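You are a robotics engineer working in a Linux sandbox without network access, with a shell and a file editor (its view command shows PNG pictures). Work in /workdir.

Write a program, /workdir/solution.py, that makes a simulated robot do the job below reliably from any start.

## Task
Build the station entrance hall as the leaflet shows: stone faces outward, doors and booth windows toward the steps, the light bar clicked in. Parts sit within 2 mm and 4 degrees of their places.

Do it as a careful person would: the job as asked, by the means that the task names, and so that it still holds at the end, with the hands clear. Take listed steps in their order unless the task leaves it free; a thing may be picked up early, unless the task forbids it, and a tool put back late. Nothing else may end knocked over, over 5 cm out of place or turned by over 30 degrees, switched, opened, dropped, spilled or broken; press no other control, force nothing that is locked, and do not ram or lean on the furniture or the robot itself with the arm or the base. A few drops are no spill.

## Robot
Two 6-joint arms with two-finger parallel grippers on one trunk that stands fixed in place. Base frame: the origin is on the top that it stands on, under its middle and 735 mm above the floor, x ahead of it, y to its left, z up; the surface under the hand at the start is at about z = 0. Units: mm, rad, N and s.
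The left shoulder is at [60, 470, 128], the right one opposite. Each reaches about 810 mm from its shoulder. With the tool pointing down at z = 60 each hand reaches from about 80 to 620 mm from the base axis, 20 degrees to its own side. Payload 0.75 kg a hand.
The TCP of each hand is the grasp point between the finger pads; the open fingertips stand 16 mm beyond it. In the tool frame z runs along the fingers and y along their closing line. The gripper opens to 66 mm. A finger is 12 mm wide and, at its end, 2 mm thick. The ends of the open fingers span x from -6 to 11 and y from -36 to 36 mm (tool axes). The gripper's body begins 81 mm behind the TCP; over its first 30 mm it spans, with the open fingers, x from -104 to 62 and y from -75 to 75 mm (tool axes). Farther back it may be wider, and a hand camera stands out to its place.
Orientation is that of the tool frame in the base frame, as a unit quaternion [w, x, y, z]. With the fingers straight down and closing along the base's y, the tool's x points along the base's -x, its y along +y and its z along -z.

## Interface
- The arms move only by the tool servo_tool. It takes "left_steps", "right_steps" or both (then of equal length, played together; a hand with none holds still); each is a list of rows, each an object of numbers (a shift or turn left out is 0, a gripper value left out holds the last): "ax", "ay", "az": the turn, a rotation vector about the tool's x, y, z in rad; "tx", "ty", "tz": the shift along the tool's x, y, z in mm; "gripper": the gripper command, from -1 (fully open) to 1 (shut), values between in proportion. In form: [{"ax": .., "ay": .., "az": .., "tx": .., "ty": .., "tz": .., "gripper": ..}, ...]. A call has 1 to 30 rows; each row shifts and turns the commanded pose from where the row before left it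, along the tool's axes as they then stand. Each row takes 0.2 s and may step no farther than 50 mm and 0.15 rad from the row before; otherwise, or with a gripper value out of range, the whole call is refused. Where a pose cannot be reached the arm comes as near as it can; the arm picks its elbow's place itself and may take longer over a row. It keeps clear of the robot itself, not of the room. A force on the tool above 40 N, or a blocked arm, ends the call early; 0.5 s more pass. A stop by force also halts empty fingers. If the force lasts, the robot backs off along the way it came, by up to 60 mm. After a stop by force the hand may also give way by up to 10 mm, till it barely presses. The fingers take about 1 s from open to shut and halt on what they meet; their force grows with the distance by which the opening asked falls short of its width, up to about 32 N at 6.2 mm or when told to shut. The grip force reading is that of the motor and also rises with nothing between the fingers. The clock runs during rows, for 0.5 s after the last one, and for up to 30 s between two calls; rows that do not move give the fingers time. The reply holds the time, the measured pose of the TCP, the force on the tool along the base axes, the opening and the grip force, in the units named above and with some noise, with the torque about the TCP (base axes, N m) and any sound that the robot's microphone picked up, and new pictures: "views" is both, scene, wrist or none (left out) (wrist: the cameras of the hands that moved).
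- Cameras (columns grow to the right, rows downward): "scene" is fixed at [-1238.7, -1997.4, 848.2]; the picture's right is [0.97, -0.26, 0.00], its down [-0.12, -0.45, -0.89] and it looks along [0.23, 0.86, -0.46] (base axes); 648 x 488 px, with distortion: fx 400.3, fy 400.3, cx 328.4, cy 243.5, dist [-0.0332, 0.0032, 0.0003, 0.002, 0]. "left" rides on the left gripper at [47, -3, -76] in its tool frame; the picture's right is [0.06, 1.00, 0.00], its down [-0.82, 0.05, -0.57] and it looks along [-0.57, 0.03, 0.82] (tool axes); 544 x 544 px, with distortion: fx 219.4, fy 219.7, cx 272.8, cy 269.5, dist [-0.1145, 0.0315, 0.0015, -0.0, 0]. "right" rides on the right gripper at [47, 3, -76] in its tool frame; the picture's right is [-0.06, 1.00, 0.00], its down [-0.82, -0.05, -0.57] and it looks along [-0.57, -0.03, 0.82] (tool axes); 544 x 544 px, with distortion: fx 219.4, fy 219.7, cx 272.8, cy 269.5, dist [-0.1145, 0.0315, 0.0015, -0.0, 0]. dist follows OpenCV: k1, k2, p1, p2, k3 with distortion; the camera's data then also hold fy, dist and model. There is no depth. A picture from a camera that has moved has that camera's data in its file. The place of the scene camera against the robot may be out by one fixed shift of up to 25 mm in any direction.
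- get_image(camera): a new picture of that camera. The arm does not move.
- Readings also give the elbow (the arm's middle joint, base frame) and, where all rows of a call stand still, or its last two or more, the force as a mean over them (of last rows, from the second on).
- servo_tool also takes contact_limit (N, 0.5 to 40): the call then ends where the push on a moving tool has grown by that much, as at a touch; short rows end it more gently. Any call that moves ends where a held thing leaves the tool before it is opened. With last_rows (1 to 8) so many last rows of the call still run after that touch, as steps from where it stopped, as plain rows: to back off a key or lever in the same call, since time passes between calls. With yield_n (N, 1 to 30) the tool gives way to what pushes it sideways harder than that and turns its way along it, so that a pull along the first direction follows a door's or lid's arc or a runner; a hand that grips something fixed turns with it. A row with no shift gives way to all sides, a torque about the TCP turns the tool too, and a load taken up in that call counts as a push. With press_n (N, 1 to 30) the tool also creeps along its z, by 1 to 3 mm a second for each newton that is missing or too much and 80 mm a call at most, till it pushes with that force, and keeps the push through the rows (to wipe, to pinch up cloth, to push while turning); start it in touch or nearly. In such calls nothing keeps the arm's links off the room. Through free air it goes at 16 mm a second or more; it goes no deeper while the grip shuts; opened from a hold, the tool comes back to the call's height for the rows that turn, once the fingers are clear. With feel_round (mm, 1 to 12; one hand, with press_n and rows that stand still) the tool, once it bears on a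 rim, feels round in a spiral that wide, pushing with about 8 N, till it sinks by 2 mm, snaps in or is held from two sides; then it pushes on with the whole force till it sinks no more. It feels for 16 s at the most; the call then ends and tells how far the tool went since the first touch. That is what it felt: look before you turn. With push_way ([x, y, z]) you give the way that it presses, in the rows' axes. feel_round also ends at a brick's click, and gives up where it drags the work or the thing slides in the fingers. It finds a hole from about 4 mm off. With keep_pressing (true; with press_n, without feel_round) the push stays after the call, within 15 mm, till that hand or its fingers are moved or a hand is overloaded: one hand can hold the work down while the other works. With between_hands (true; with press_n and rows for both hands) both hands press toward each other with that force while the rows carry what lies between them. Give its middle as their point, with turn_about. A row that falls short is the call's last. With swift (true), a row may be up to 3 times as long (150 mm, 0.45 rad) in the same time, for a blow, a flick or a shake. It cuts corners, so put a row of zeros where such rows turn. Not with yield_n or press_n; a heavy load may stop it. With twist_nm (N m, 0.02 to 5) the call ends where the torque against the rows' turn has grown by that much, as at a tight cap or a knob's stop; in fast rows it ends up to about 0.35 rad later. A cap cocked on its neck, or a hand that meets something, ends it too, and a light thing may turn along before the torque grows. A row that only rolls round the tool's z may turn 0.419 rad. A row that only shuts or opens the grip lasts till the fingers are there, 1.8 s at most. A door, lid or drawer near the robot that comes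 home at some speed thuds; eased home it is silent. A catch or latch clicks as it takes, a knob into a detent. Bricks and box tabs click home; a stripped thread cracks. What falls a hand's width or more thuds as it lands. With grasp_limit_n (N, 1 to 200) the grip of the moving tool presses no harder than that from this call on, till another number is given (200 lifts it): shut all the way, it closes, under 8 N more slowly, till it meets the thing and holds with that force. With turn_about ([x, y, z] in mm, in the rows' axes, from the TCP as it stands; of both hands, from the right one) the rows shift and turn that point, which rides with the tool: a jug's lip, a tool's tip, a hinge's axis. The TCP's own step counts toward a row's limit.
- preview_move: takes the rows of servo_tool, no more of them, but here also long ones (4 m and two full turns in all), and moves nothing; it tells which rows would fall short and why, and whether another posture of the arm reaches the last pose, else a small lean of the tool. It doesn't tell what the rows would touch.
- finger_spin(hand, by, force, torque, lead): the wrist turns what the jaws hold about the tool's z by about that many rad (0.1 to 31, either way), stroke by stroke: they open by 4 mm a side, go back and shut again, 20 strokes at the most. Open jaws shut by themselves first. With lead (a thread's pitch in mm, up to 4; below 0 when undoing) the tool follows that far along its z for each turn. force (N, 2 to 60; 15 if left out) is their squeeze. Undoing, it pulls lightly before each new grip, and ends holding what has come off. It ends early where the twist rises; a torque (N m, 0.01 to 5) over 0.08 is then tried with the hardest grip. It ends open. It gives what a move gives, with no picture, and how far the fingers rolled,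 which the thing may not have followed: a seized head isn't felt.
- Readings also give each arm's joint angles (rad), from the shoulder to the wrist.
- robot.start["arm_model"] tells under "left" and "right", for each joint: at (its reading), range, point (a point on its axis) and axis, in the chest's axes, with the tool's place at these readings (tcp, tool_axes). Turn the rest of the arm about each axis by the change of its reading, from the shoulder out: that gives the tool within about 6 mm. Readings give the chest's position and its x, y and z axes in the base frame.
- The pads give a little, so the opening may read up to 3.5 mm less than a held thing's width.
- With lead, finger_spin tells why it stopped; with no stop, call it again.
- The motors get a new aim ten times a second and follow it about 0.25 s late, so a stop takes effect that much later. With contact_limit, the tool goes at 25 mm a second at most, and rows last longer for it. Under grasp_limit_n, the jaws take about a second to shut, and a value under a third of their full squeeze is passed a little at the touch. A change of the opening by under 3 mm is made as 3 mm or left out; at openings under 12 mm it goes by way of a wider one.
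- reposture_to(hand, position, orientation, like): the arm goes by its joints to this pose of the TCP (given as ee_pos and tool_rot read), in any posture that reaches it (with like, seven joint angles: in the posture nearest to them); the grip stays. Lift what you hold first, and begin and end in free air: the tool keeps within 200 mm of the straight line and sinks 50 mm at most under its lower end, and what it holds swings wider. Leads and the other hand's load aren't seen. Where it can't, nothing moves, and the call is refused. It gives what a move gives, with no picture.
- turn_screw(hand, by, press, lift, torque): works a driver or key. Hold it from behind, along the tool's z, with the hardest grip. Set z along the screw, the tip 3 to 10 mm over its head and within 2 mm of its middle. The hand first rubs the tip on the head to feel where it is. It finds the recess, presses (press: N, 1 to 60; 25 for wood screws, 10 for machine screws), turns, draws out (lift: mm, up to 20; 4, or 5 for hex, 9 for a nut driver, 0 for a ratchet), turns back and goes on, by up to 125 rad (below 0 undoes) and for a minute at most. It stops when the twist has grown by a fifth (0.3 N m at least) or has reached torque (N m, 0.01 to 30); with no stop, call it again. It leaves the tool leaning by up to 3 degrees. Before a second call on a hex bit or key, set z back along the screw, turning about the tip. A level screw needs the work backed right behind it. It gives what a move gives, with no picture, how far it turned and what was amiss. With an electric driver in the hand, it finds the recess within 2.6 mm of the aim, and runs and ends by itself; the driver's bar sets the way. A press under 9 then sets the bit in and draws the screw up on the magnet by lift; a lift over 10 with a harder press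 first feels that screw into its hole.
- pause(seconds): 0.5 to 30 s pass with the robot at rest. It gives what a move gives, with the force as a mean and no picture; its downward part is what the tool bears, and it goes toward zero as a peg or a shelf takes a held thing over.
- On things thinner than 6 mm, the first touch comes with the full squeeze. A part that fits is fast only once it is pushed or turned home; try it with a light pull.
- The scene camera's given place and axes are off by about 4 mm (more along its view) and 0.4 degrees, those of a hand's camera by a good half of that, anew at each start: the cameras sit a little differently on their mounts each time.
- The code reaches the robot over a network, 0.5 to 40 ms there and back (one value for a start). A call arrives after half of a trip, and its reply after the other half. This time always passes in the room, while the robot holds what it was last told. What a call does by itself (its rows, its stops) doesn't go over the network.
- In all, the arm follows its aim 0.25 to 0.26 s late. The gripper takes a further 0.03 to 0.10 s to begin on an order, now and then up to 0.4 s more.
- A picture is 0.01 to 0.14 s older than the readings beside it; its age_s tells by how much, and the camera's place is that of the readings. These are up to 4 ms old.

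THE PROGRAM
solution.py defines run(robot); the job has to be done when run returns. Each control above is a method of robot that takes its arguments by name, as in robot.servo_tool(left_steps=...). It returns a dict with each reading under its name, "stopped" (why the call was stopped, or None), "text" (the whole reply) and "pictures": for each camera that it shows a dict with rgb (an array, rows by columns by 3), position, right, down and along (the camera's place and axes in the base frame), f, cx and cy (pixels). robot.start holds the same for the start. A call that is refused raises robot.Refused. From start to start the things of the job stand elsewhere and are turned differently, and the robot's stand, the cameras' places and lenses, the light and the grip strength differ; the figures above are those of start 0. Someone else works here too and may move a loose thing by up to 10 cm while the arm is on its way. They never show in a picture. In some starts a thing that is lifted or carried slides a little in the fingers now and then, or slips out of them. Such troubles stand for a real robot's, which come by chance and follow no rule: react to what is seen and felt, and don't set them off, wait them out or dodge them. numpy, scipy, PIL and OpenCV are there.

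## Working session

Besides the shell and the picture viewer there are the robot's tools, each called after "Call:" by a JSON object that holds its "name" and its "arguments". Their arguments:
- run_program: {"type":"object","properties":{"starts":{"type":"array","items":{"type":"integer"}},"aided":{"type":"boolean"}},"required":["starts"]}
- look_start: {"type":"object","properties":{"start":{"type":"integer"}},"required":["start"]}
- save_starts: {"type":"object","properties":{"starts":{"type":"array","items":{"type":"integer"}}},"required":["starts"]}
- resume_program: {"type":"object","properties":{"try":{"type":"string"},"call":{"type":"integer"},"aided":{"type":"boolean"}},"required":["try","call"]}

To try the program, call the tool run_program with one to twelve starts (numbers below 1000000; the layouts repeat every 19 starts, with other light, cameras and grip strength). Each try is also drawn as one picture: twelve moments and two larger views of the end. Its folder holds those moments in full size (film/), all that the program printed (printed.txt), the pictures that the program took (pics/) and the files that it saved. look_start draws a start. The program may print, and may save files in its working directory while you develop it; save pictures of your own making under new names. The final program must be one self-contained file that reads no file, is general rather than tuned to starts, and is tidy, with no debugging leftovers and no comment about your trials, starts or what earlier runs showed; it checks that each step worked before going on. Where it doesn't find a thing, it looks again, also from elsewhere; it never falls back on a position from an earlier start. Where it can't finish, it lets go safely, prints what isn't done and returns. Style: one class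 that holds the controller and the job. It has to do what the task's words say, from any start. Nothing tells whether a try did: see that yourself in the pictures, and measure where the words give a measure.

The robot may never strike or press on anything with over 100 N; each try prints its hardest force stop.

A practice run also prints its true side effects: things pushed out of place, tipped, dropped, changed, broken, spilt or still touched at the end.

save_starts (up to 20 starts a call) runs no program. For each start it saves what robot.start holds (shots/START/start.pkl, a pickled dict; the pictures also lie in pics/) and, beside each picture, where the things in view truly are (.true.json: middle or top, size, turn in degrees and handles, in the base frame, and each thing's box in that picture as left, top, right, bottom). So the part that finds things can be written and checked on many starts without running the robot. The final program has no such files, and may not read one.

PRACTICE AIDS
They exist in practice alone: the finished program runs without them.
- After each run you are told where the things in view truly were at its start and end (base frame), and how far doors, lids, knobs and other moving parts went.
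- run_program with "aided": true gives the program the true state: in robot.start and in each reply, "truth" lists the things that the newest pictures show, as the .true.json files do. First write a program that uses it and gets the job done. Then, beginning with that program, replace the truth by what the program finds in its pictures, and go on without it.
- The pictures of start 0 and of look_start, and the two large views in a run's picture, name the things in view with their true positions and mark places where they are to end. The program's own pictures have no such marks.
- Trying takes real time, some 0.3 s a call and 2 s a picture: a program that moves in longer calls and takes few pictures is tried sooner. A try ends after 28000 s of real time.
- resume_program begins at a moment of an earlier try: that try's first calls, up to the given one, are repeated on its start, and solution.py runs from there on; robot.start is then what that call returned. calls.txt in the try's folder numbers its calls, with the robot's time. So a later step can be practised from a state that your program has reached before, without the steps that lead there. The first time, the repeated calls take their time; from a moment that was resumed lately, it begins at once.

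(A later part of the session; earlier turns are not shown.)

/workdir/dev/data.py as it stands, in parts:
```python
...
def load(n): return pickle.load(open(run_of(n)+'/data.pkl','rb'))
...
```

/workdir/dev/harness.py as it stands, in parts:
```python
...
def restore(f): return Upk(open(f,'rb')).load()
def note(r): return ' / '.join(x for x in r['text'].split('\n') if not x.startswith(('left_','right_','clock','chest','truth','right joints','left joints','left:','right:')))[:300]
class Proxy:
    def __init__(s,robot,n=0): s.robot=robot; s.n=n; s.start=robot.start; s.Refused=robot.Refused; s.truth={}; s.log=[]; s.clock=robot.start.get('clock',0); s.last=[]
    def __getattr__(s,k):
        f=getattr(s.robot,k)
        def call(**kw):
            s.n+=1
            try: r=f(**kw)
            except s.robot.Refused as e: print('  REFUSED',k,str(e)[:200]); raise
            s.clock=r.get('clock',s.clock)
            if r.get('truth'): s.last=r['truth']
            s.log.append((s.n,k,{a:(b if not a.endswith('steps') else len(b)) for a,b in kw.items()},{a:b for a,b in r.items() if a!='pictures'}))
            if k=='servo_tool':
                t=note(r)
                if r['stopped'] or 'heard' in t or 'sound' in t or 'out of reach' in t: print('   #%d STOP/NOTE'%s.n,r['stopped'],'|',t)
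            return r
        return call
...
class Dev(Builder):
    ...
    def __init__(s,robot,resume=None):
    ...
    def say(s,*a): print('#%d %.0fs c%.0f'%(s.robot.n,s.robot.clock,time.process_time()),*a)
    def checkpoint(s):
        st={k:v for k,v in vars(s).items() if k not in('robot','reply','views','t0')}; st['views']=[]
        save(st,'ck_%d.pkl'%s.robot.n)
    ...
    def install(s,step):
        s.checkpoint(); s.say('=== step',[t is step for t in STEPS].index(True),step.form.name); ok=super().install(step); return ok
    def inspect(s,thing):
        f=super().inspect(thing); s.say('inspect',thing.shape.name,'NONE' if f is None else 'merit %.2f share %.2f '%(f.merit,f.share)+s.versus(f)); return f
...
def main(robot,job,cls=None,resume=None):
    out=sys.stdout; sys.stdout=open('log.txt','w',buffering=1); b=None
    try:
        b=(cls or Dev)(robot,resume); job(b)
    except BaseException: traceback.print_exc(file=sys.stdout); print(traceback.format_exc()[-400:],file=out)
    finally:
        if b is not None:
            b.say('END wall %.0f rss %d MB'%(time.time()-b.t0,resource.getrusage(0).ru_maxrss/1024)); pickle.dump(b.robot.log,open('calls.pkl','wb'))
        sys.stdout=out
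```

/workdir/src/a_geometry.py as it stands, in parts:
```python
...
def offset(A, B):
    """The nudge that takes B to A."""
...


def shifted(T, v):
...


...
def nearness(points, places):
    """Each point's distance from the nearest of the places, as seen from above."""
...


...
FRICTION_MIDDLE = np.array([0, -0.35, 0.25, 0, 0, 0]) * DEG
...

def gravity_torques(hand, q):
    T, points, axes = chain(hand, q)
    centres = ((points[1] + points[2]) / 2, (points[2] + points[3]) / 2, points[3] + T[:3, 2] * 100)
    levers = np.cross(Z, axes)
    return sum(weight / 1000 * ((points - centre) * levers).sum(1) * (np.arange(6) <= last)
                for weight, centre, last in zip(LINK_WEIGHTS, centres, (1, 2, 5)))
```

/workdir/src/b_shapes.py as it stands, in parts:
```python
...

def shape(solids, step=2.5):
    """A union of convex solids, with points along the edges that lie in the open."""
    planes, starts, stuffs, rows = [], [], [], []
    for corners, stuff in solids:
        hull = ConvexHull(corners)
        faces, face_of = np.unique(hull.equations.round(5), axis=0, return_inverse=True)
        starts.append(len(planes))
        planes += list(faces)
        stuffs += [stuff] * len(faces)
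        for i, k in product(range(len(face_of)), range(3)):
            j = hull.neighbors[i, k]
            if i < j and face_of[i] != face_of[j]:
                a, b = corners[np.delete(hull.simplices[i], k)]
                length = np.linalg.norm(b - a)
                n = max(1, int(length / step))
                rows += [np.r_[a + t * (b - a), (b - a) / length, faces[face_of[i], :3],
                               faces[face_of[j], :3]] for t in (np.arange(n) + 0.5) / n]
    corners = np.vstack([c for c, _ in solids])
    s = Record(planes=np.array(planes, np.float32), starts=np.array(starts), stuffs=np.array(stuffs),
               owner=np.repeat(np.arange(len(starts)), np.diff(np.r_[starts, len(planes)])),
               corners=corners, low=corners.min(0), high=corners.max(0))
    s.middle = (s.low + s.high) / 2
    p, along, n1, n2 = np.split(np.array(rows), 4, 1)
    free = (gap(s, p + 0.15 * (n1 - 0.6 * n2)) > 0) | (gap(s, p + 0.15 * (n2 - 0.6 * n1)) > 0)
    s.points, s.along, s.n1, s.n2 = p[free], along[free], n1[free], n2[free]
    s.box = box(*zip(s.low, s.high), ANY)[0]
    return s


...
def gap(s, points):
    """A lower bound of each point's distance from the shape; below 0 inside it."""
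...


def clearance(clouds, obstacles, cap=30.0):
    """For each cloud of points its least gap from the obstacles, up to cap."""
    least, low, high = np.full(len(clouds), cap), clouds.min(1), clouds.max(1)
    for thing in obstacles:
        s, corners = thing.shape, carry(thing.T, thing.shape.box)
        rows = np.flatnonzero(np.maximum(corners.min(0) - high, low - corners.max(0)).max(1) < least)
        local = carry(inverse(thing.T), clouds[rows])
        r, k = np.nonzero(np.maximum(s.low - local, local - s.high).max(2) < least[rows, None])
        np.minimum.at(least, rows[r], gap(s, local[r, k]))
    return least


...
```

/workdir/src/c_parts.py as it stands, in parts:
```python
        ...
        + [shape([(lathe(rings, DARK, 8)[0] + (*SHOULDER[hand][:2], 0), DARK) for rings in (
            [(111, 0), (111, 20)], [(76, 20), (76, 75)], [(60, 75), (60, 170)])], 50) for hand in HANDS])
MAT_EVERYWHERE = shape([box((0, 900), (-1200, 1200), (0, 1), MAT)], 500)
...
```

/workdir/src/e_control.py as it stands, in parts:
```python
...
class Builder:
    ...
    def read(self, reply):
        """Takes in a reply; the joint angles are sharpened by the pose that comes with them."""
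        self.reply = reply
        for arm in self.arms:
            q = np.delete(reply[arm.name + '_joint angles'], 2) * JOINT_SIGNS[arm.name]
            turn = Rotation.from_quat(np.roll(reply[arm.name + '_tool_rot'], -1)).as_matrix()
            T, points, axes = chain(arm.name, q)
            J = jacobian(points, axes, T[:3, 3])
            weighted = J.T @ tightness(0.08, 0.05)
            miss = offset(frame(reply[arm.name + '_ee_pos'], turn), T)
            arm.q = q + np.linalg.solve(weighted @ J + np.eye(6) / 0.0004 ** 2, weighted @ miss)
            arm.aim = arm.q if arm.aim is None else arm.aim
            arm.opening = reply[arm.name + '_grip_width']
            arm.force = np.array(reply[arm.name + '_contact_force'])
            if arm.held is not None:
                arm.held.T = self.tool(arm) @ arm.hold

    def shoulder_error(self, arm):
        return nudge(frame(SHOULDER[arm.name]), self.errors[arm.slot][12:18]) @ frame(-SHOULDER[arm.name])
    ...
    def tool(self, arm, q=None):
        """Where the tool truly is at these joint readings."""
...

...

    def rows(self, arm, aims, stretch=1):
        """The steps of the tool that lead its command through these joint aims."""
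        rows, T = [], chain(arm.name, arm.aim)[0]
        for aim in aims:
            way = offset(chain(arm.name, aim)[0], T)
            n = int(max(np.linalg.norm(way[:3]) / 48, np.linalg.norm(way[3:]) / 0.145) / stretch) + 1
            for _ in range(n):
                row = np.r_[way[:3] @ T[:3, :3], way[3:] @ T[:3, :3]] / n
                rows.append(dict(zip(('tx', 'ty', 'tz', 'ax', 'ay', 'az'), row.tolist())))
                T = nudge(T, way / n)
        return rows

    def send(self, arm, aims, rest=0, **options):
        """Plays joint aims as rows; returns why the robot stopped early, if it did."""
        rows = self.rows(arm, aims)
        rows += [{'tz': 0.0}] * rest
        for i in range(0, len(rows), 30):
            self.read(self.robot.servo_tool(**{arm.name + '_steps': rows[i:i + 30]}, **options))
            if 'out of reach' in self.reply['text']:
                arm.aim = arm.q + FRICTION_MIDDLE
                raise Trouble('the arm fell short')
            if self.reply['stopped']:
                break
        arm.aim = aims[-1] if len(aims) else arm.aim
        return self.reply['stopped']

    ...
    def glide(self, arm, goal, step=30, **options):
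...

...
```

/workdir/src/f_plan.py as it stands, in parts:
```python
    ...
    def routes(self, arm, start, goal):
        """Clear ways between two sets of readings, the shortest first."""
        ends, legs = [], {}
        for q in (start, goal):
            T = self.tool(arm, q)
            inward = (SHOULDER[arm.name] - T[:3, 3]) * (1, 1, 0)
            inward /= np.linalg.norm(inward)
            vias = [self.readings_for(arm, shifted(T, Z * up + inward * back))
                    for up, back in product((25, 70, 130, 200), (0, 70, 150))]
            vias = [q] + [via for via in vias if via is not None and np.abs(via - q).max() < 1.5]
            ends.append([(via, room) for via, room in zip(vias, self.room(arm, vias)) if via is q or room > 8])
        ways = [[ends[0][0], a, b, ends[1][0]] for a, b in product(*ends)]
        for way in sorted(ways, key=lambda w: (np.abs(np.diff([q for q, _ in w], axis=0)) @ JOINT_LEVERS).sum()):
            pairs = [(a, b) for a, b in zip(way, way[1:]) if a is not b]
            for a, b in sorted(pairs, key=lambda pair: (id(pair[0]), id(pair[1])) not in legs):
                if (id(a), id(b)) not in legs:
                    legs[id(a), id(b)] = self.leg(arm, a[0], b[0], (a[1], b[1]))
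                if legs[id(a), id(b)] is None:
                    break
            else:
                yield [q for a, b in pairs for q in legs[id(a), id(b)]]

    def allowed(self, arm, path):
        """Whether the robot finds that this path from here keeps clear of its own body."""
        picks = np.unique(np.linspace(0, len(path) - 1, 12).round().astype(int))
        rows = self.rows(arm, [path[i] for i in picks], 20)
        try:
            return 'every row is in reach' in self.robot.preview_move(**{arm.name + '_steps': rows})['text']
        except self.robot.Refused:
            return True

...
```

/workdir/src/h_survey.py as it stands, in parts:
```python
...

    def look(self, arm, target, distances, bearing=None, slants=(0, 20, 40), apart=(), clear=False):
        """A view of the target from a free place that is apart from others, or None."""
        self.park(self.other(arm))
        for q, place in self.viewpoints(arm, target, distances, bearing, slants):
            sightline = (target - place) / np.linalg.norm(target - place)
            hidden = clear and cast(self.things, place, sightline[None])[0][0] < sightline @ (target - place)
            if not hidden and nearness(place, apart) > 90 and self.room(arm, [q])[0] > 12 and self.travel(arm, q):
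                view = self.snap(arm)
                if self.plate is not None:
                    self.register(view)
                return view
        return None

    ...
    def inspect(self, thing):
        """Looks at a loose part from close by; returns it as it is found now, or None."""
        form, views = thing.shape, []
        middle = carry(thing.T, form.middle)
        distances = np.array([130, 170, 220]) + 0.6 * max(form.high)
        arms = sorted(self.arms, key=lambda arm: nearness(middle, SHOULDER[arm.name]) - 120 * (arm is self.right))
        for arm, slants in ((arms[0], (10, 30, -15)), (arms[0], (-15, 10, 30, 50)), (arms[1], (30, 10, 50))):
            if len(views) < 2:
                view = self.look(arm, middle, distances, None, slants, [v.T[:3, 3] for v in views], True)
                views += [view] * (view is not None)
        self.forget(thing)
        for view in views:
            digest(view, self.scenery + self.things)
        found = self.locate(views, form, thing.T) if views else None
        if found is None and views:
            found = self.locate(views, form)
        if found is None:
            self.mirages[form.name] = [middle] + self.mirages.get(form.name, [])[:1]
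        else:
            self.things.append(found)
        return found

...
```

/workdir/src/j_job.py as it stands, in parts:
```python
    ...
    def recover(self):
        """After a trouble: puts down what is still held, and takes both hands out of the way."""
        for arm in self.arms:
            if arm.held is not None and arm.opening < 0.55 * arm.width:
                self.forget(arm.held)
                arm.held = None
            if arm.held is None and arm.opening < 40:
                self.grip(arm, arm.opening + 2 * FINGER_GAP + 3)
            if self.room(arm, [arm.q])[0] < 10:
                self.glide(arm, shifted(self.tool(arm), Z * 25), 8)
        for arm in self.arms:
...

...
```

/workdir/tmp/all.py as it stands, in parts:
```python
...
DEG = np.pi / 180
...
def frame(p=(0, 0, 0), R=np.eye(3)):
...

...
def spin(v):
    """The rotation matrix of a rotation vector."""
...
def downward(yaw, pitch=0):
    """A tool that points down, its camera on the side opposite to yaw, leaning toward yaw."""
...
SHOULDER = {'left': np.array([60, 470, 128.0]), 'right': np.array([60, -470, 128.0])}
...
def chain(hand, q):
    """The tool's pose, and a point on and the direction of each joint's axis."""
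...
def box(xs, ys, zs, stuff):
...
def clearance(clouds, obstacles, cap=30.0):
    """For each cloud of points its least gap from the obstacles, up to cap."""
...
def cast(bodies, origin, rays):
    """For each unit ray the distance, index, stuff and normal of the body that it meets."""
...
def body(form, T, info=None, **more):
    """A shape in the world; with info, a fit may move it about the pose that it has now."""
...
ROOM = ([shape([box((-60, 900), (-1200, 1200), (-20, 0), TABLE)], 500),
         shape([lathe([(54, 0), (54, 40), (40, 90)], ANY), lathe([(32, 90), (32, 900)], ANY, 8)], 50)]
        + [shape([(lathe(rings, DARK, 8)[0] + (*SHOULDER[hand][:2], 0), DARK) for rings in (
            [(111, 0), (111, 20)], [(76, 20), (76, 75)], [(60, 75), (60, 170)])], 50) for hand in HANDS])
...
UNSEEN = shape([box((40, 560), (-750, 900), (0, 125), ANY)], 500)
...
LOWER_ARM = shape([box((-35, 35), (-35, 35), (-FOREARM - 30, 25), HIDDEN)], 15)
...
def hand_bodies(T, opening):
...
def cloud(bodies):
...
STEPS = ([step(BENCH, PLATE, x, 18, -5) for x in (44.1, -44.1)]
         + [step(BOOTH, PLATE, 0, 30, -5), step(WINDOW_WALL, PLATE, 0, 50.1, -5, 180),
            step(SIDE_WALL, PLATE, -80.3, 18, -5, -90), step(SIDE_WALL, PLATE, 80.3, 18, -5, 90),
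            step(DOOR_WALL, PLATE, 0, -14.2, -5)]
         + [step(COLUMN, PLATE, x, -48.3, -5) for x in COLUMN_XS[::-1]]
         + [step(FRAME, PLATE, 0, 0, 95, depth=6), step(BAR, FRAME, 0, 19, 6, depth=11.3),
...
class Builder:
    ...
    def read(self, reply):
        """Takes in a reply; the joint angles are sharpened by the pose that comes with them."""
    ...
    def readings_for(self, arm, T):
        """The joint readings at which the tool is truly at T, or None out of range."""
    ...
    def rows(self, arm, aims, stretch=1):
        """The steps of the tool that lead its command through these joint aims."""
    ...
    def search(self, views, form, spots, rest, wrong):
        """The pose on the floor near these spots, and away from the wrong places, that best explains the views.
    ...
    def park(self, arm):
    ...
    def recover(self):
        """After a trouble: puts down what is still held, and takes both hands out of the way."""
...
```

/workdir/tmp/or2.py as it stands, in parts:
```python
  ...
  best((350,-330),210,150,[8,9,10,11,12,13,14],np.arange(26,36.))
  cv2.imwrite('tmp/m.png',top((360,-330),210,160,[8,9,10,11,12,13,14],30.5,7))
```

```bash
cd /workdir && grep -v "versions.py\|process_api\|PID\|fd/3" tmp/ps.txt | sed -n '1,3p;60,62p' | cut -c1-160; python3 - <<'EOF'
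def sub(path, old, new, count=1):
    s=open(path).read()
    assert old in s, (path, old)
    open(path,'w').write(s.replace(old,new,count))
sub('src/h_survey.py',"slants=(0, 20, 40), apart=(), clear=False):","slants=(0, 20, 40), apart=(), blockers=()):")
sub('src/h_survey.py',"hidden = clear and cast(self.things, place,","hidden = cast(blockers, place,")
sub('src/h_survey.py',"[v.T[:3, 3] for v in views], True)","[v.T[:3, 3] for v in views],\n                                 [other for other in self.things if other is not thing])")
sub('dev/harness.py',"            s.n+=1\n","            s.n+=1\n            if time.time()-s.t0>LIMITS['wall']: raise KeyboardInterrupt('wall limit')\n")
sub('dev/harness.py',"s.truth={};","s.t0=time.time();")
sub('dev/harness.py',"class Proxy:","LIMITS=dict(wall=600,troubles=3)\nclass Proxy:")
sub('dev/harness.py',"    def inspect(s,thing):","""    def recover(s):
        s.tries=getattr(s,'tries',0)+1
        if s.tries>LIMITS['troubles']: raise KeyboardInterrupt('too many troubles')
        super().recover()
    def inspect(s,thing):""")
sub('dev/harness.py',"        s.checkpoint(); s.say('=== step'","        s.tries=0; s.checkpoint(); s.say('=== step'")
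EOF
cat > dev/sub.py <<'EOF'
def sub(path, old, new, count=1):
    path='/workdir/'+path; s=open(path).read()
    assert old in s, (path, old)
    open(path,'w').write(s.replace(old,new,count))
EOF
cat > solution.py <<'EOF'
import sys; sys.path.insert(0,'/workdir/dev')
from harness import *
def job(b):
    for step in STEPS[:5]:
        if not b.install(step): break
def run(robot): main(robot,job,resume=('018_start10',69))
EOF
sed -n 67,71p runs/018_start10/calls.txt
```

```text
67 111.0 s preview_move
68 114.5 s servo_tool
69 114.5 s get_image
70 123.1 s preview_move
71 129.2 s servo_tool
```

Call:
{"name": "resume_program", "arguments": {"try": "018_start10", "call": 69, "aided": true}}

```text
start 10: the program ran to its end; ended at 115 s after 0 calls; force stops 0; side effects: none; picture: runs/019_start10/film.png
truly, at the start (base frame, mm): window wall middle [405.0, 35.0, 59.0], turned -90.0 degrees; door wall middle [350.0, 35.0, 59.0], turned -90.0 degrees; short side wall middle [295.0, 85.0, 59.0], turned -90.0 degrees; double bench middle [151.0, -40.0, 9.0], turned 2.0 degrees; short side wall middle [295.0, -15.0, 59.0], turned -90.0 degrees; double bench middle [115.0, -336.0, 9.0], turned -47.0 degrees; ticket booth middle [117.0, 28.0, 18.0], turned -178.0 degrees; column middle [235.0, 135.0, 62.0], turned -90.0 degrees; column middle [235.0, 95.0, 62.0], turned -90.0 degrees; column middle [235.0, 55.0, 62.0], turned -90.0 degrees; column middle [235.0, 15.0, 62.0], turned -90.0 degrees; column middle [235.0, -25.0, 62.0], turned -90.0 degrees; column middle [235.0, -65.0, 62.0], turned -90.0 degrees; ceiling frame middle [275.0, -435.0, 20.0], turned -90.0 degrees; gabled roof middle [430.0, -450.0, 31.0], turned -90.0 degrees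; clock turret middle [474.0, -186.0, 31.0], turned -12.0 degrees
truly, at the end (base frame, mm): window wall middle [405.0, 35.0, 59.0], turned -90.0 degrees; door wall middle [350.0, 35.0, 59.0], turned -90.0 degrees; short side wall middle [295.0, 85.0, 59.0], turned -90.0 degrees; double bench middle [151.0, -40.0, 9.0], turned 2.0 degrees; short side wall middle [295.0, -15.0, 59.0], turned -90.0 degrees; double bench middle [115.0, -336.0, 9.0], turned -47.0 degrees; ticket booth middle [117.0, 28.0, 18.0], turned -178.0 degrees; column middle [235.0, 135.0, 62.0], turned -90.0 degrees; column middle [235.0, 95.0, 62.0], turned -90.0 degrees; column middle [235.0, 55.0, 62.0], turned -90.0 degrees; column middle [235.0, 15.0, 62.0], turned -90.0 degrees; column middle [235.0, -25.0, 62.0], turned -90.0 degrees; column middle [235.0, -65.0, 62.0], turned -90.0 degrees; ceiling frame middle [275.0, -435.0, 20.0], turned -90.0 degrees; gabled roof middle [430.0, -450.0, 31.0], turned -90.0 degrees; clock turret middle [474.0, -186.0, 31.0], turned -12.0 degrees
/workdir/dev/harness.py", line 72, in __init__
    super().__init__(Proxy(robot,resume[1] if resume else 0)); os.makedirs('o',exist_ok=True); s.t0=time.time()
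    ~~~~~~~~~~~~~~~~^^^^^^^^^^^^^^^^^^^^^^^^^^^^^^^^^^^^^^^^^
  File "/workdir/runs/019_start10/all.py", line 784, in __init__
    picture = robot.start['pictures'][arm.name]
              ~~~~~~~~~~~~~~~~~~~~~~~^^^^^^^^^^
KeyError: 'right'
```

```bash
cd /workdir && python3 - <<'EOF'
import sys; sys.path.insert(0,'dev')
from sub import sub
sub('dev/harness.py',"""        super().__init__(Proxy(robot,resume[1] if resume else 0)); os.makedirs('o',exist_ok=True); s.t0=time.time()
        if resume:
            state=restore('/workdir/runs/%s/ck_%d.pkl'%resume); vars(s).update(state); s.read(robot.start) if 'right_ee_pos' in robot.start else None
""","""        os.makedirs('o',exist_ok=True); s.t0=time.time()
        if resume:
            s.robot=Proxy(robot,resume[1]); s.reply=robot.start; vars(s).update(restore('/workdir/runs/%s/ck_%d.pkl'%resume))
        else: super().__init__(Proxy(robot))
""")
EOF
```

```text
(no output)
```

Call:
{"name": "resume_program", "arguments": {"try": "018_start10", "call": 69, "aided": true}}

```text
start 10: the program ran to its end; ended at 138 s after 19 calls; force stops 0; side effects: none; picture: runs/020_start10/film.png
truly, at the start (base frame, mm): window wall middle [405.0, 35.0, 59.0], turned -90.0 degrees; door wall middle [350.0, 35.0, 59.0], turned -90.0 degrees; short side wall middle [295.0, 85.0, 59.0], turned -90.0 degrees; double bench middle [151.0, -40.0, 9.0], turned 2.0 degrees; short side wall middle [295.0, -15.0, 59.0], turned -90.0 degrees; double bench middle [115.0, -336.0, 9.0], turned -47.0 degrees; ticket booth middle [117.0, 28.0, 18.0], turned -178.0 degrees; column middle [235.0, 135.0, 62.0], turned -90.0 degrees; column middle [235.0, 95.0, 62.0], turned -90.0 degrees; column middle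 [235.0, 55.0, 62.0], turned -90.0 degrees; column middle [235.0, 15.0, 62.0], turned -90.0 degrees; column middle [235.0, -25.0, 62.0], turned -90.0 degrees; column middle [235.0, -65.0, 62.0], turned -90.0 degrees; ceiling frame middle [275.0, -435.0, 20.0], turned -90.0 degrees; gabled roof middle [430.0, -450.0, 31.0], turned -90.0 degrees; clock turret middle [474.0, -186.0, 31.0], turned -12.0 degrees
truly, at the end (base frame, mm): window wall middle [405.0, 35.0, 59.0], turned -90.0 degrees; door wall middle [350.0, 35.0, 59.0], turned -90.0 degrees; short side wall middle [295.0, 85.0, 59.0], turned -90.0 degrees; double bench middle [151.0, -40.0, 9.0], turned 2.0 degrees; short side wall middle [295.0, -15.0, 59.0], turned -90.0 degrees; double bench middle [115.0, -336.0, 9.0], turned -47.0 degrees; ticket booth middle [117.0, 28.0, 18.0], turned -178.0 degrees; column middle [235.0, 135.0, 62.0], turned -90.0 degrees; column middle [235.0, 95.0, 62.0], turned -90.0 degrees; column middle [235.0, 55.0, 62.0], turned -90.0 degrees; column middle [235.0, 15.0, 62.0], turned -90.0 degrees; column middle [235.0, -25.0, 62.0], turned -90.0 degrees; column middle [235.0, -65.0, 62.0], turned -90.0 degrees; ceiling frame middle [275.0, -435.0, 20.0], turned -90.0 degrees; gabled roof middle [430.0, -450.0, 31.0], turned -90.0 degrees; clock turret middle [474.0, -186.0, 31.0], turned -12.0 degrees
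                       ~~~~~~~~~~~~~~~^^^^^^
  File "/workdir/runs/020_start10/all.py", line 1533, in install
    self.recover()
    ~~~~~~~~~~~~^^
  File "/workdir/dev/harness.py", line 108, in recover
    if s.tries>LIMITS['troubles']: raise KeyboardInterrupt('too many troubles')
                                   ^^^^^^^^^^^^^^^^^^^^^^^^^^^^^^^^^^^^^^^^^^^^
KeyboardInterrupt: too many troubles
```

```bash
cd /workdir && cut -c1-200 runs/020_start10/log.txt | head -120
```

```text
#69 114s c1 === step 0 bench
#74 125s c1 register right True share 0.89 n 235 [-0.0 -0.4 -0.5 | 0.1 -0.1 -0.0]
#77 131s c1 register right True share 0.84 n 120 [-0.2 0.4 -0.2 | -0.0 -0.0 -0.0]
#77 131s c3 inspect bench merit 0.75 share 0.66 at (112.9 -336.7 11.1) yaw -46.8 tilt 0.0 truth [ 115. -336.    9.] -47 0
#77 131s c4 take right bench point [ 0  0 10] axis [-1. -0. -0.] cost 0.0 tool z [ 0.  0. -1.] x [-0.76 -0.65  0.  ]
#81 134s c4   no way opening 48.0 
#81 134s c4 take right bench point [ 0  0 10] axis [-1. -0. -0.] cost 1.6 tool z [-0.13 -0.11 -0.98] x [-0.75 -0.64  0.17]
   #84 STOP/NOTE None | right hand out of reach, approached as far as the arm can: row 7 (row 7: the arm would meet the robot's body; short by 1.0 mm and 0.052 rad)
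Trying again: the arm fell short.
   #86 STOP/NOTE None | right hand out of reach, approached as far as the arm can: row 1 (row 1: the arm would meet the robot's body; short by 1.0 mm and 0.122 rad)
Trying again: the arm fell short.
   #88 STOP/NOTE None | right hand out of reach, approached as far as the arm can: row 1 (row 1: the arm would meet the robot's body; short by 2.0 mm and 0.122 rad)
Trying again: the arm fell short.
Traceback (most recent call last):
  File "/workdir/dev/harness.py", line 138, in main
    b=(cls or Dev)(robot,resume); job(b)
                                  ~~~^^^
  File "solution.py", line 5, in job
    if not b.install(step): break
           ~~~~~~~~~^^^^^^
  File "/workdir/dev/harness.py", line 105, in install
    s.tries=0; s.checkpoint(); s.say('=== step',[t is step for t in STEPS].index(True),step.form.name); ok=super().install(step); return ok
                                                                                                           ~~~~~~~~~~~~~~~^^^^^^
  File "/workdir/runs/020_start10/all.py", line 1533, in install
    self.recover()
    ~~~~~~~~~~~~^^
  File "/workdir/dev/harness.py", line 108, in recover
    if s.tries>LIMITS['troubles']: raise KeyboardInterrupt('too many troubles')
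                                   ^^^^^^^^^^^^^^^^^^^^^^^^^^^^^^^^^^^^^^^^^^^^
KeyboardInterrupt: too many troubles
#88 138s c4 END wall 23 rss 149 MB
```

```bash
cd /workdir && cat > solution.py <<'EOF'
import sys; sys.path.insert(0,'/workdir/dev')
from harness import *
def job(b):
    LIMITS['wall']=500
    b.keep_out=[body(UNSEEN,frame())]; b.park(b.left); b.park(b.right); r=b.right; rng=np.random.default_rng(0); out=[]
    for i in range(1200):
        centre=SHOULDER['right']*(1,1,0)*(i%3!=2); a=rng.uniform(-30,120)*DEG if i%3!=2 else rng.uniform(-80,60)*DEG
        u=np.array([np.cos(a),np.sin(a),0]); z=rng.choice([10,10,50,100,180,260])
        R=spin(np.r_[rng.normal(size=2)*15*DEG,0])@downward(rng.uniform(-180,180)*DEG)
        Q=[b.readings_for(r,frame(centre+u*d+Z*z,R)) for d in np.arange(300,40,-10)]
        n=([q is None for q in Q]+[True]).index(True); Q=Q[:n]
        if n<6: continue
        up=b.readings_for(r,frame(centre+u*300+Z*260,R))
        if up is None: continue
        Q=[(r.aim+up)/2,up]+Q
        try: t=b.robot.preview_move(right_steps=b.rows(r,Q,100))['text']
        except b.robot.Refused: continue
        out.append((Q,t))
        if len(out)<6: print(t)
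        if time.time()-b.t0>300: break
    pickle.dump(out,open('rays.pkl','wb'))
def run(robot): main(robot,job)
EOF
```

```text
(no output)
```

Call:
{"name": "run_program", "arguments": {"starts": [10], "aided": true}}

```text
start 10: the program ran to its end; ended at 26 s after 931 calls; force stops 0; side effects: none; picture: runs/021_start10/film.png
truly, at the start (base frame, mm): window wall middle [405.0, 35.0, 59.0], turned -90.0 degrees; door wall middle [350.0, 35.0, 59.0], turned -90.0 degrees; short side wall middle [295.0, 85.0, 59.0], turned -90.0 degrees; double bench middle [151.0, -40.0, 9.0], turned 2.0 degrees; short side wall middle [295.0, -15.0, 59.0], turned -90.0 degrees; double bench middle [115.0, -336.0, 9.0], turned -47.0 degrees; ticket booth middle [117.0, 28.0, 18.0], turned -178.0 degrees; column middle [235.0, 135.0, 62.0], turned -90.0 degrees; column middle [235.0, 95.0, 62.0], turned -90.0 degrees; column middle [235.0, 55.0, 62.0], turned -90.0 degrees; column middle [235.0, 15.0, 62.0], turned -90.0 degrees; column middle [235.0, -25.0, 62.0], turned -90.0 degrees; column middle [235.0, -65.0, 62.0], turned -90.0 degrees; ceiling frame middle [275.0, -435.0, 20.0], turned -90.0 degrees; gabled roof middle [430.0, -450.0, 31.0], turned -90.0 degrees; clock turret middle [474.0, -186.0, 31.0], turned -12.0 degrees
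truly, at the end (base frame, mm): window wall middle [405.0, 35.0, 59.0], turned -90.0 degrees; door wall middle [350.0, 35.0, 59.0], turned -90.0 degrees; short side wall middle [295.0, 85.0, 59.0], turned -90.0 degrees; short side wall middle [295.0, -15.0, 59.0], turned -90.0 degrees; double bench middle [115.0, -336.0, 9.0], turned -47.0 degrees; ticket booth middle [117.0, 28.0, 18.0], turned -178.0 degrees; column middle [235.0, 135.0, 62.0], turned -90.0 degrees; column middle [235.0, 95.0, 62.0], turned -90.0 degrees; column middle [235.0, 55.0, 62.0], turned -90.0 degrees; column middle [235.0, 15.0, 62.0], turned -90.0 degrees; column middle [235.0, -25.0, 62.0], turned -90.0 degrees; column middle [235.0, -65.0, 62.0], turned -90.0 degrees; ceiling frame middle [275.0, -435.0, 20.0], turned -90.0 degrees; gabled roof middle [430.0, -450.0, 31.0], turned -90.0 degrees; clock turret middle [474.0, -186.0, 31.0], turned -12.0 degrees; dome middle [477.0, -255.0, 24.0], turned 31.0 degrees
```

```bash
cd /workdir && cut -c1-700 runs/021_start10/log.txt | head -30
```

```text
right hand would fall short: row 21, 22, 23, 24, 25, 26 (row 21: the arm would meet the robot's body; short by 10.0 mm and 0.0 rad; no clear posture reaches the last pose from here)
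right hand would fall short: row 12, 13, 14 (row 12: the arm would meet the robot's body; short by 11.0 mm and 0.0 rad; no clear posture reaches the last pose from here; it does with the tool turned by [-0.489, -0.157, 0.07] rad about the base axes)
every row is in reach
right hand would fall short: row 19, 20, 21, 22, 23, 24, 25, 26, 27, 28 (row 19: the arm would meet the robot's body; short by 10.0 mm and 0.0 rad; no clear posture reaches the last pose from here)
every row is in reach
#931 9s c17 END wall 159 rss 142 MB
```

```bash
cd /workdir && cat > tmp/body.py <<'EOF'
import sys,re,collections; sys.path.insert(0,'dev')
from harness import *
D=pickle.load(open('runs/021_start10/rays.pkl','rb')); OK=[];BAD=[]; why=collections.Counter()
for Q,t in D:
    m=re.search(r'\(row (\d+): ([^;]*); short by ([\d.]+)',t)
    k=int(m.group(1))-1 if m else len(Q); why[m.group(2) if m else 'ok',k<3]+=1
    if k<3: continue
    OK+=Q[max(2,k-3):k]
    if m and 'body' in m.group(2): BAD.append(Q[k])
print(why,len(OK),len(BAD))
pickle.dump((OK,BAD),open('tmp/body.pkl','wb'))
base=[body(f,frame()) for f in ROOM[1:3]]
def cl(q):
    T,p,a=chain('right',q); fore=frame(p[3],np.c_[np.cross(a[4],a[3]),a[4],a[3]])
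    c=cloud(hand_bodies(T,66)+[body(LOWER_ARM,fore)])[None]
    return [clearance(c,[b],150.)[0] for b in base]
for name,S in(('ok',OK[::3]),('bad',BAD)):
    C=np.array([cl(q) for q in S]); P=np.array([chain('right',q)[0][:3,3] for q in S]); mast=np.hypot(P[:,0],P[:,1])<np.hypot(P[:,0]-60,P[:,1]+470)
    for z in (10,50,100,180,260):
        k=abs(P[:,2]-z)<5
        for m,j in((mast,0),(~mast,1)):
            if (k&m).any(): print(name,z,'mast' if j==0 else 'base',(k&m).sum(),np.percentile(C[k&m,j],(0,10,50,90,100)).round())
EOF
python3 tmp/body.py
```

```text
Counter({("the arm would meet the robot's body", False): 634, ('ok', False): 282, ("the arm would meet the robot's body", True): 6, ('joint 6 at its end (1 is at the shoulder)', True): 5}) 2748 634
ok 10 mast 79 [-23.  -8.  11. 115. 150.]
ok 10 base 249 [-7. 19. 30. 41. 64.]
ok 50 mast 36 [-29. -17.   1.  16.  85.]
ok 50 base 110 [-11.  19.  34.  41.  46.]
ok 100 mast 23 [-28. -27. -11.  14. 117.]
ok 100 base 108 [-15.  -0.  14.  36.  49.]
ok 180 mast 31 [-29. -28. -22.  -2. 150.]
ok 180 base 133 [-15.  -9.   2.  19.  80.]
ok 260 mast 33 [-29. -29. -25.  15. 124.]
ok 260 base 114 [ 57.  61.  68.  74. 150.]
bad 10 mast 70 [-34. -27. -13.  -7. 142.]
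bad 10 base 247 [-34.  -4.  10.  21.  35.]
bad 50 mast 34 [-29. -28. -24. -10.  -7.]
bad 50 base 107 [-37.  -6.  15.  24.  32.]
bad 100 mast 16 [-29. -29. -28. -16.  -6.]
bad 100 base 101 [-32. -18.  -8.  12.  22.]
bad 180 mast 13 [-29. -29. -28. -26. -16.]
bad 180 base 44 [-20. -13.  -0.   9.  12.]
bad 260 mast 2 [-29. -29. -28. -27. -27.]
```

```bash
cd /workdir && cat > tmp/body2.py <<'EOF'
import sys; sys.path.insert(0,'dev')
from harness import *
from scipy.optimize import least_squares
OK,BAD=pickle.load(open('tmp/body.pkl','rb'))
T=np.array([chain('right',q)[0] for q in OK+BAD]); y=np.r_[np.ones(len(OK)),-np.ones(len(BAD))]
k=np.hypot(T[:,0,3],T[:,1,3])>np.hypot(T[:,0,3]-60,T[:,1,3]+470); T,y=T[k],y[k]
rng=np.random.default_rng(0)
def f(x,K):
    S=x[:3*K].reshape(K,3); P=np.c_[S[:,0],np.zeros(K),S[:,1]]
    W=P@T[:,:3,:3].transpose(0,2,1)+T[:,None,:3,3]-(60,-470,0)
    return (np.hypot(np.hypot(W[...,0],W[...,1]),np.maximum(W[...,2]-x[-1],0))-S[:,2]).min(1)
for K in (1,2,3,4):
    best=None
    for t in range(25):
        x=np.r_[np.c_[rng.uniform(-60,60,K),rng.uniform(-150,0,K),rng.uniform(130,160,K)].ravel(),rng.uniform(60,160)]
        r=least_squares(lambda x:np.log1p(np.exp(np.clip(-y*f(x,K)/2,-50,50))),x,max_nfev=60)
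        if best is None or r.cost<best.cost: best=r
    v=f(best.x,K); print(K,best.cost.round(),best.x.round(),'wrong',(v*y<0).sum(),'bad max',np.sort(v[y<0])[-6:].round(),'ok min',np.sort(v[y>0])[:6].round())
EOF
OMP_NUM_THREADS=1 timeout 500 python3 tmp/body2.py
```

```text
1 12204.0 [ -5. -78. 169.  70.] wrong 526 bad max [35. 35. 36. 36. 42. 55.] ok min [-38. -31. -30. -30. -30. -29.]
2 7326.0 [  -7. -107.  182.    2.   -1.  132.   53.] wrong 524 bad max [23. 23. 23. 24. 25. 38.] ok min [-34. -29. -26. -25. -24. -22.]
3 6483.0 [  -2.  -46.  156.    6.   32.  109.   -9. -120.  186.   51.] wrong 523 bad max [25. 26. 27. 28. 29. 33.] ok min [-30. -24. -23. -23. -23. -21.]
4 5950.0 [   6.   32.  109.   -5. -106.  180.   -2.  -46.  156.  -83. -154.  149.   51.] wrong 507 bad max [25. 25. 26. 27. 28. 29.] ok min [-30. -25. -24. -23. -23. -21.]
```

```bash
cd /workdir && cat > tmp/body3.py <<'EOF'
import sys; sys.path.insert(0,'dev')
from harness import *
OK,BAD=pickle.load(open('tmp/body.pkl','rb'))
im=np.full((900,1300,3),255,np.uint8)
for j,z in enumerate((10,50,100,180)):
  ox,oy=(j%2)*650+200,(j//2)*450+380
  cv2.circle(im,(ox,oy),222,(200,200,200)); cv2.circle(im,(ox,oy),3,0,-1); cv2.putText(im,'z=%d'%z,(ox-150,oy),0,.7,0)
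  for q in BAD:
    T=chain('right',q)[0]; p=T[:3,3]-(60,-470,0)
    if abs(p[2]-z)>5 or np.hypot(*p[:2])>np.hypot(*T[:2,3]): continue
    P=lambda v:(int(ox+2*v[0]),int(oy-2*v[1]))
    if abs(T[2,2])<.95: continue
    w=p-T[:3,2]*100
    cv2.circle(im,P(p),3,(0,0,255),-1); cv2.line(im,P(p),P(p+T[:3,0]*10),(255,0,0)); cv2.line(im,P(p),P(w),(0,180,0))
cv2.imwrite('tmp/m.png',im)
EOF
python3 tmp/body3.py
```

```text
(no output)
```

View /workdir/tmp/m.png

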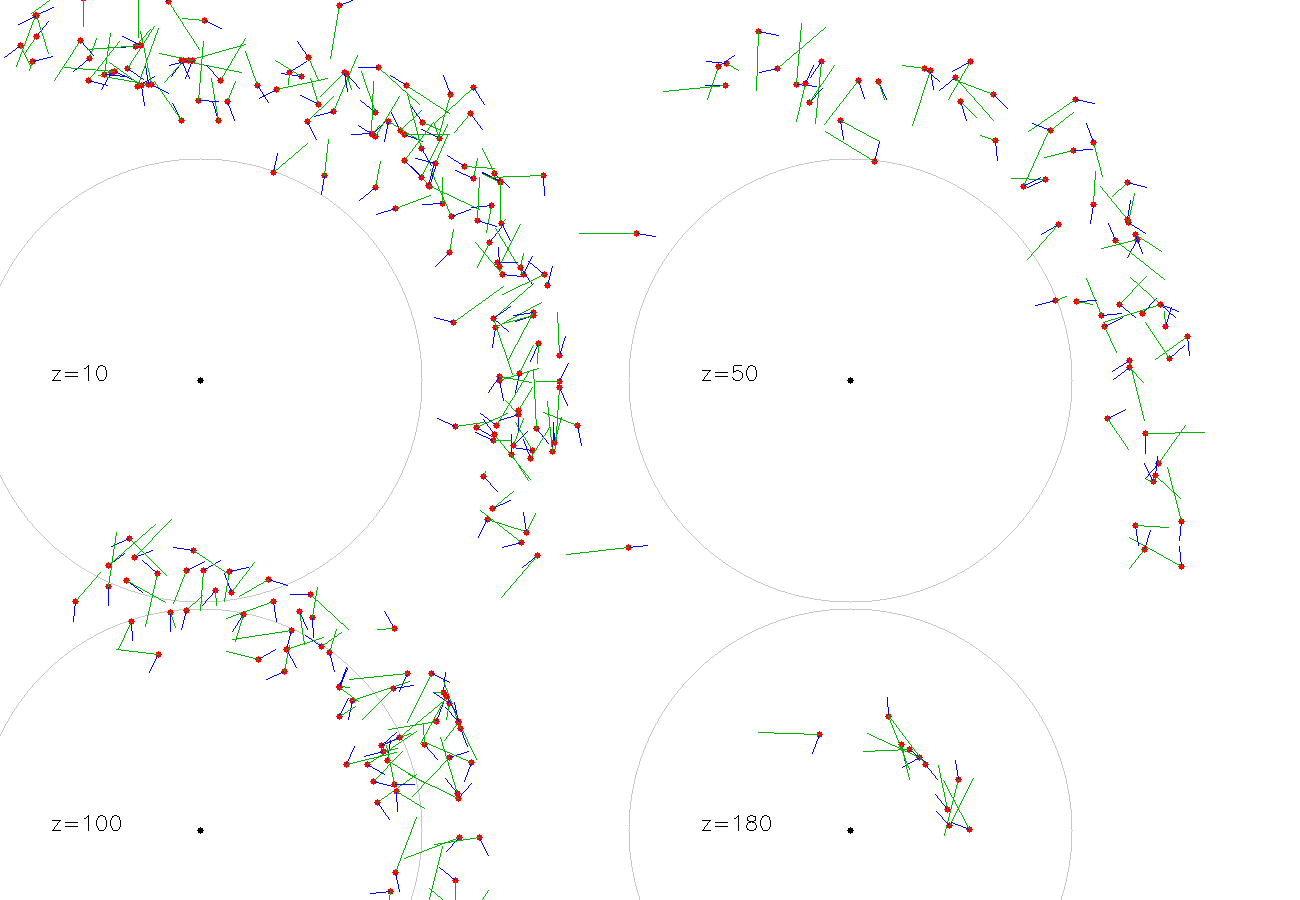

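```bash
cd /workdir && cat > tmp/body2.py <<'EOF'
import sys; sys.path.insert(0,'dev')
from harness import *
from scipy.optimize import least_squares
OK,BAD=pickle.load(open('tmp/body.pkl','rb'))
T=np.array([chain('right',q)[0] for q in OK+BAD]); y=np.r_[np.ones(len(OK)),-np.ones(len(BAD))]
k=np.hypot(T[:,0,3],T[:,1,3])>np.hypot(T[:,0,3]-60,T[:,1,3]+470); T,y=T[k],y[k]
def W_(P): return P@T[:,:3,:3].transpose(0,2,1)+T[:,None,:3,3]-(60,-470,0)
def report(name,f,x):
    r=least_squares(lambda x:np.log1p(np.exp(np.clip(-y*f(x)/2,-50,50))),x,max_nfev=40,diff_step=1e-2,loss='soft_l1')
    v=f(r.x); print(name,r.cost.round(),r.x.round(),'wrong',(v*y<0).sum(),'bad max',np.sort(v[y<0])[-8:].round(),'ok min',np.sort(v[y>0])[:8].round(),flush=True); return r.x
for op in (66,0):
    c=cloud(hand_bodies(frame(),op)); c=c[::2]; W=W_(c); rad=np.hypot(W[...,0],W[...,1]); z=W[...,2]
    zs=[0,30,60,90,120,150,180]
    report('lathe %d'%op,lambda x:(rad-np.interp(z,zs,x)).min(1),np.array([130.,130,110,90,80,70,30]))
def boxes(x):
    P=np.vstack([box((x[0],x[1]),(-x[2],x[2]),(x[3],),0)[0],box((x[4],x[5]),(-x[6],x[6]),(x[7],),0)[0],box((x[8],x[9]),(-20,20),(x[10],),0)[0]])
    P=np.vstack([P,(P[:4]+P[4:8])/2,(P[:8:2]+P[1:8:2])/2,(P[[0,1,4,5]]+P[[2,3,6,7]])/2]); W=W_(P)
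    return (np.hypot(W[...,0],W[...,1])-np.interp(W[...,2],zs,x[11:])).min(1)
report('boxes',boxes,np.array([-6,10,36,16,-28,28,75,-75,-104,66,-85,130.,130,110,90,80,70,30]))
EOF
OMP_NUM_THREADS=1 timeout 500 python3 tmp/body2.py
```

```text
lathe 66 996.0 [ 65.  -7. 113.  87. -22.  31.   0.] wrong 381 bad max [18. 18. 19. 20. 20. 21. 26. 29.] ok min [-29. -28. -24. -20. -20. -19. -19. -18.]
lathe 0 2192.0 [ 57. 130. 106.  98.   4.  51.   1.] wrong 492 bad max [36. 36. 36. 37. 37. 38. 39. 40.] ok min [-39. -33. -32. -29. -28. -25. -24. -24.]
boxes 1256.0 [ -2.  16.  38.  20. -43.  33.  82. -54. -55.  55. -38.  97. 112.  94.  74.  68.  18.   5.] wrong 420 bad max [42. 43. 45. 46. 48. 63. 74. 79.] ok min [-21. -20. -19. -18. -18. -18. -17. -17.]
```

```bash
cd /workdir && python3 - <<'EOF'
import sys; sys.path.insert(0,'dev')
from sub import sub
sub('src/b_shapes.py','''def shape(solids, step=2.5):
    """A union of convex solids, with points along the edges that lie in the open."""''','''def shape(solids, step=2.5, berth=1):
    """A union of convex solids, with points along its open edges; it needs berth times the usual clearance."""''')
sub('src/b_shapes.py',"corners=corners, low=corners.min(0), high=corners.max(0))","corners=corners, low=corners.min(0), high=corners.max(0), berth=berth)")
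sub('src/b_shapes.py',".max(1) < least)",".max(1) < least * s.berth)")
sub('src/b_shapes.py',"< least[rows, None])","< least[rows, None] * s.berth)")
sub('src/b_shapes.py',"gap(s, local[r, k]))","gap(s, local[r, k]) / s.berth)")
sub('src/c_parts.py',"[(60, 75), (60, 170)])], 50)","[(60, 75), (60, 170)])], 50, 2)")
sub('src/e_control.py','''    def rows(self, arm, aims, stretch=1):
        """The steps of the tool that lead its command through these joint aims."""''','''    def rows(self, arm, poses, stretch=1):
        """The steps of the tool that lead its command through these poses."""''')
sub('src/e_control.py',"""        for aim in aims:
            way = offset(chain(arm.name, aim)[0], T)""","""        for pose in poses:
            way = offset(pose, T)""")
sub('src/e_control.py',"rows = self.rows(arm, aims)\n","rows = self.rows(arm, [chain(arm.name, aim)[0] for aim in aims])\n")
sub('src/f_plan.py',"""            inward = (SHOULDER[arm.name] - T[:3, 3]) * (1, 1, 0)
            inward /= np.linalg.norm(inward)
            vias = [self.readings_for(arm, shifted(T, Z * up + inward * back))
                    for up, back in product((25, 70, 130, 200), (0, 70, 150))]""","""            backs = (0, 70, 150) if nearness(T[:3, 3], SHOULDER[arm.name]) > 270 else (0, -40, -100)
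            vias = [self.readings_for(arm, shifted(T, Z * up + inward(arm.name, T) * back))
                    for up, back in product((25, 70, 130, 200), backs)]""")
sub('src/a_geometry.py',"def gravity_torques(",'''def inward(hand, T):
    """The level direction from a pose to the arm's shoulder."""
    way = (SHOULDER[hand] - T[:3, 3]) * (1, 1, 0)
    return way / np.linalg.norm(way)


def gravity_torques(''')
sub('src/f_plan.py',"""        picks = np.unique(np.linspace(0, len(path) - 1, 12).round().astype(int))
        rows = self.rows(arm, [path[i] for i in picks], 20)
""","""        picks = np.unique((np.linspace(0, 1, 28) ** 1.3 * (len(path) - 1)).round().astype(int))
        poses = [chain(arm.name, path[i] + FRICTION_MIDDLE)[0] for i in picks]
        rows = self.rows(arm, [shifted(T, inward(arm.name, T) * min(1.5 * i, 6)) for i, T in enumerate(poses)], 20)
""")
sub('src/j_job.py',"self.glide(arm, shifted(self.tool(arm), Z * 25), 8)","T = self.tool(arm)\n                aside = inward(arm.name, T) * -8 * (nearness(T[:3, 3], SHOULDER[arm.name]) < 230)\n                self.glide(arm, shifted(T, Z * 25 + aside), 8)")
sub('dev/harness.py',"s.t0=time.time()\n        if resume","s.t0=time.time(); s.verbose=1\n        if resume")
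sub('dev/harness.py',"'reply','views','t0')","'reply','views','t0','verbose')")
sub('dev/harness.py',"print(traceback.format_exc()[-400:],file=out)","print(traceback.format_exc()[-120:],file=out)")
EOF
cat > solution.py <<'EOF'
import sys; sys.path.insert(0,'/workdir/dev')
from harness import *
def job(b):
    b.verbose=1
    for step in STEPS[:5]:
        if not b.install(step): break
def run(robot): main(robot,job,resume=('018_start10',69))
EOF
```

```text
(no output)
```

Call:
{"name": "resume_program", "arguments": {"try": "018_start10", "call": 69, "aided": true}}

```text
start 10: the program ran to its end; ended at 266 s after 117 calls; force stops 0; side effects: none; picture: runs/022_start10/film.png
truly, at the start (base frame, mm): window wall middle [405.0, 35.0, 59.0], turned -90.0 degrees; door wall middle [350.0, 35.0, 59.0], turned -90.0 degrees; short side wall middle [295.0, 85.0, 59.0], turned -90.0 degrees; double bench middle [151.0, -40.0, 9.0], turned 2.0 degrees; short side wall middle [295.0, -15.0, 59.0], turned -90.0 degrees; double bench middle [115.0, -336.0, 9.0], turned -47.0 degrees; ticket booth middle [117.0, 28.0, 18.0], turned -178.0 degrees; column middle [235.0, 135.0, 62.0], turned -90.0 degrees; column middle [235.0, 95.0, 62.0], turned -90.0 degrees; column middle [235.0, 55.0, 62.0], turned -90.0 degrees; column middle [235.0, 15.0, 62.0], turned -90.0 degrees; column middle [235.0, -25.0, 62.0], turned -90.0 degrees; column middle [235.0, -65.0, 62.0], turned -90.0 degrees; ceiling frame middle [275.0, -435.0, 20.0], turned -90.0 degrees; gabled roof middle [430.0, -450.0, 31.0], turned -90.0 degrees; clock turret middle [474.0, -186.0, 31.0], turned -12.0 degrees
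truly, at the end (base frame, mm): window wall middle [405.0, 35.0, 59.0], turned -90.0 degrees; door wall middle [350.0, 35.0, 59.0], turned -90.0 degrees; short side wall middle [295.0, 85.0, 59.0], turned -90.0 degrees; short side wall middle [295.0, -15.0, 59.0], turned -90.0 degrees; double bench middle [369.0, -244.0, 26.0], turned -90.0 degrees; ticket booth middle [117.0, 28.0, 18.0], turned -178.0 degrees; column middle [235.0, 135.0, 62.0], turned -90.0 degrees; column middle [235.0, 95.0, 62.0], turned -90.0 degrees; column middle [235.0, 55.0, 62.0], turned -90.0 degrees; column middle [235.0, 15.0, 62.0], turned -90.0 degrees; column middle [235.0, -25.0, 62.0], turned -90.0 degrees; column middle [235.0, -65.0, 62.0], turned -90.0 degrees; ceiling frame middle [275.0, -435.0, 20.0], turned -90.0 degrees; gabled roof middle [430.0, -450.0, 31.0], turned -90.0 degrees; clock turret middle [474.0, -186.0, 31.0], turned -12.0 degrees; dome middle [477.0, -255.0, 24.0], turned 30.0 degrees
')
                                   ^^^^^^^^^^^^^^^^^^^^^^^^^^^^^^^^^^^^^^^^^^^^
KeyboardInterrupt: too many troubles
```

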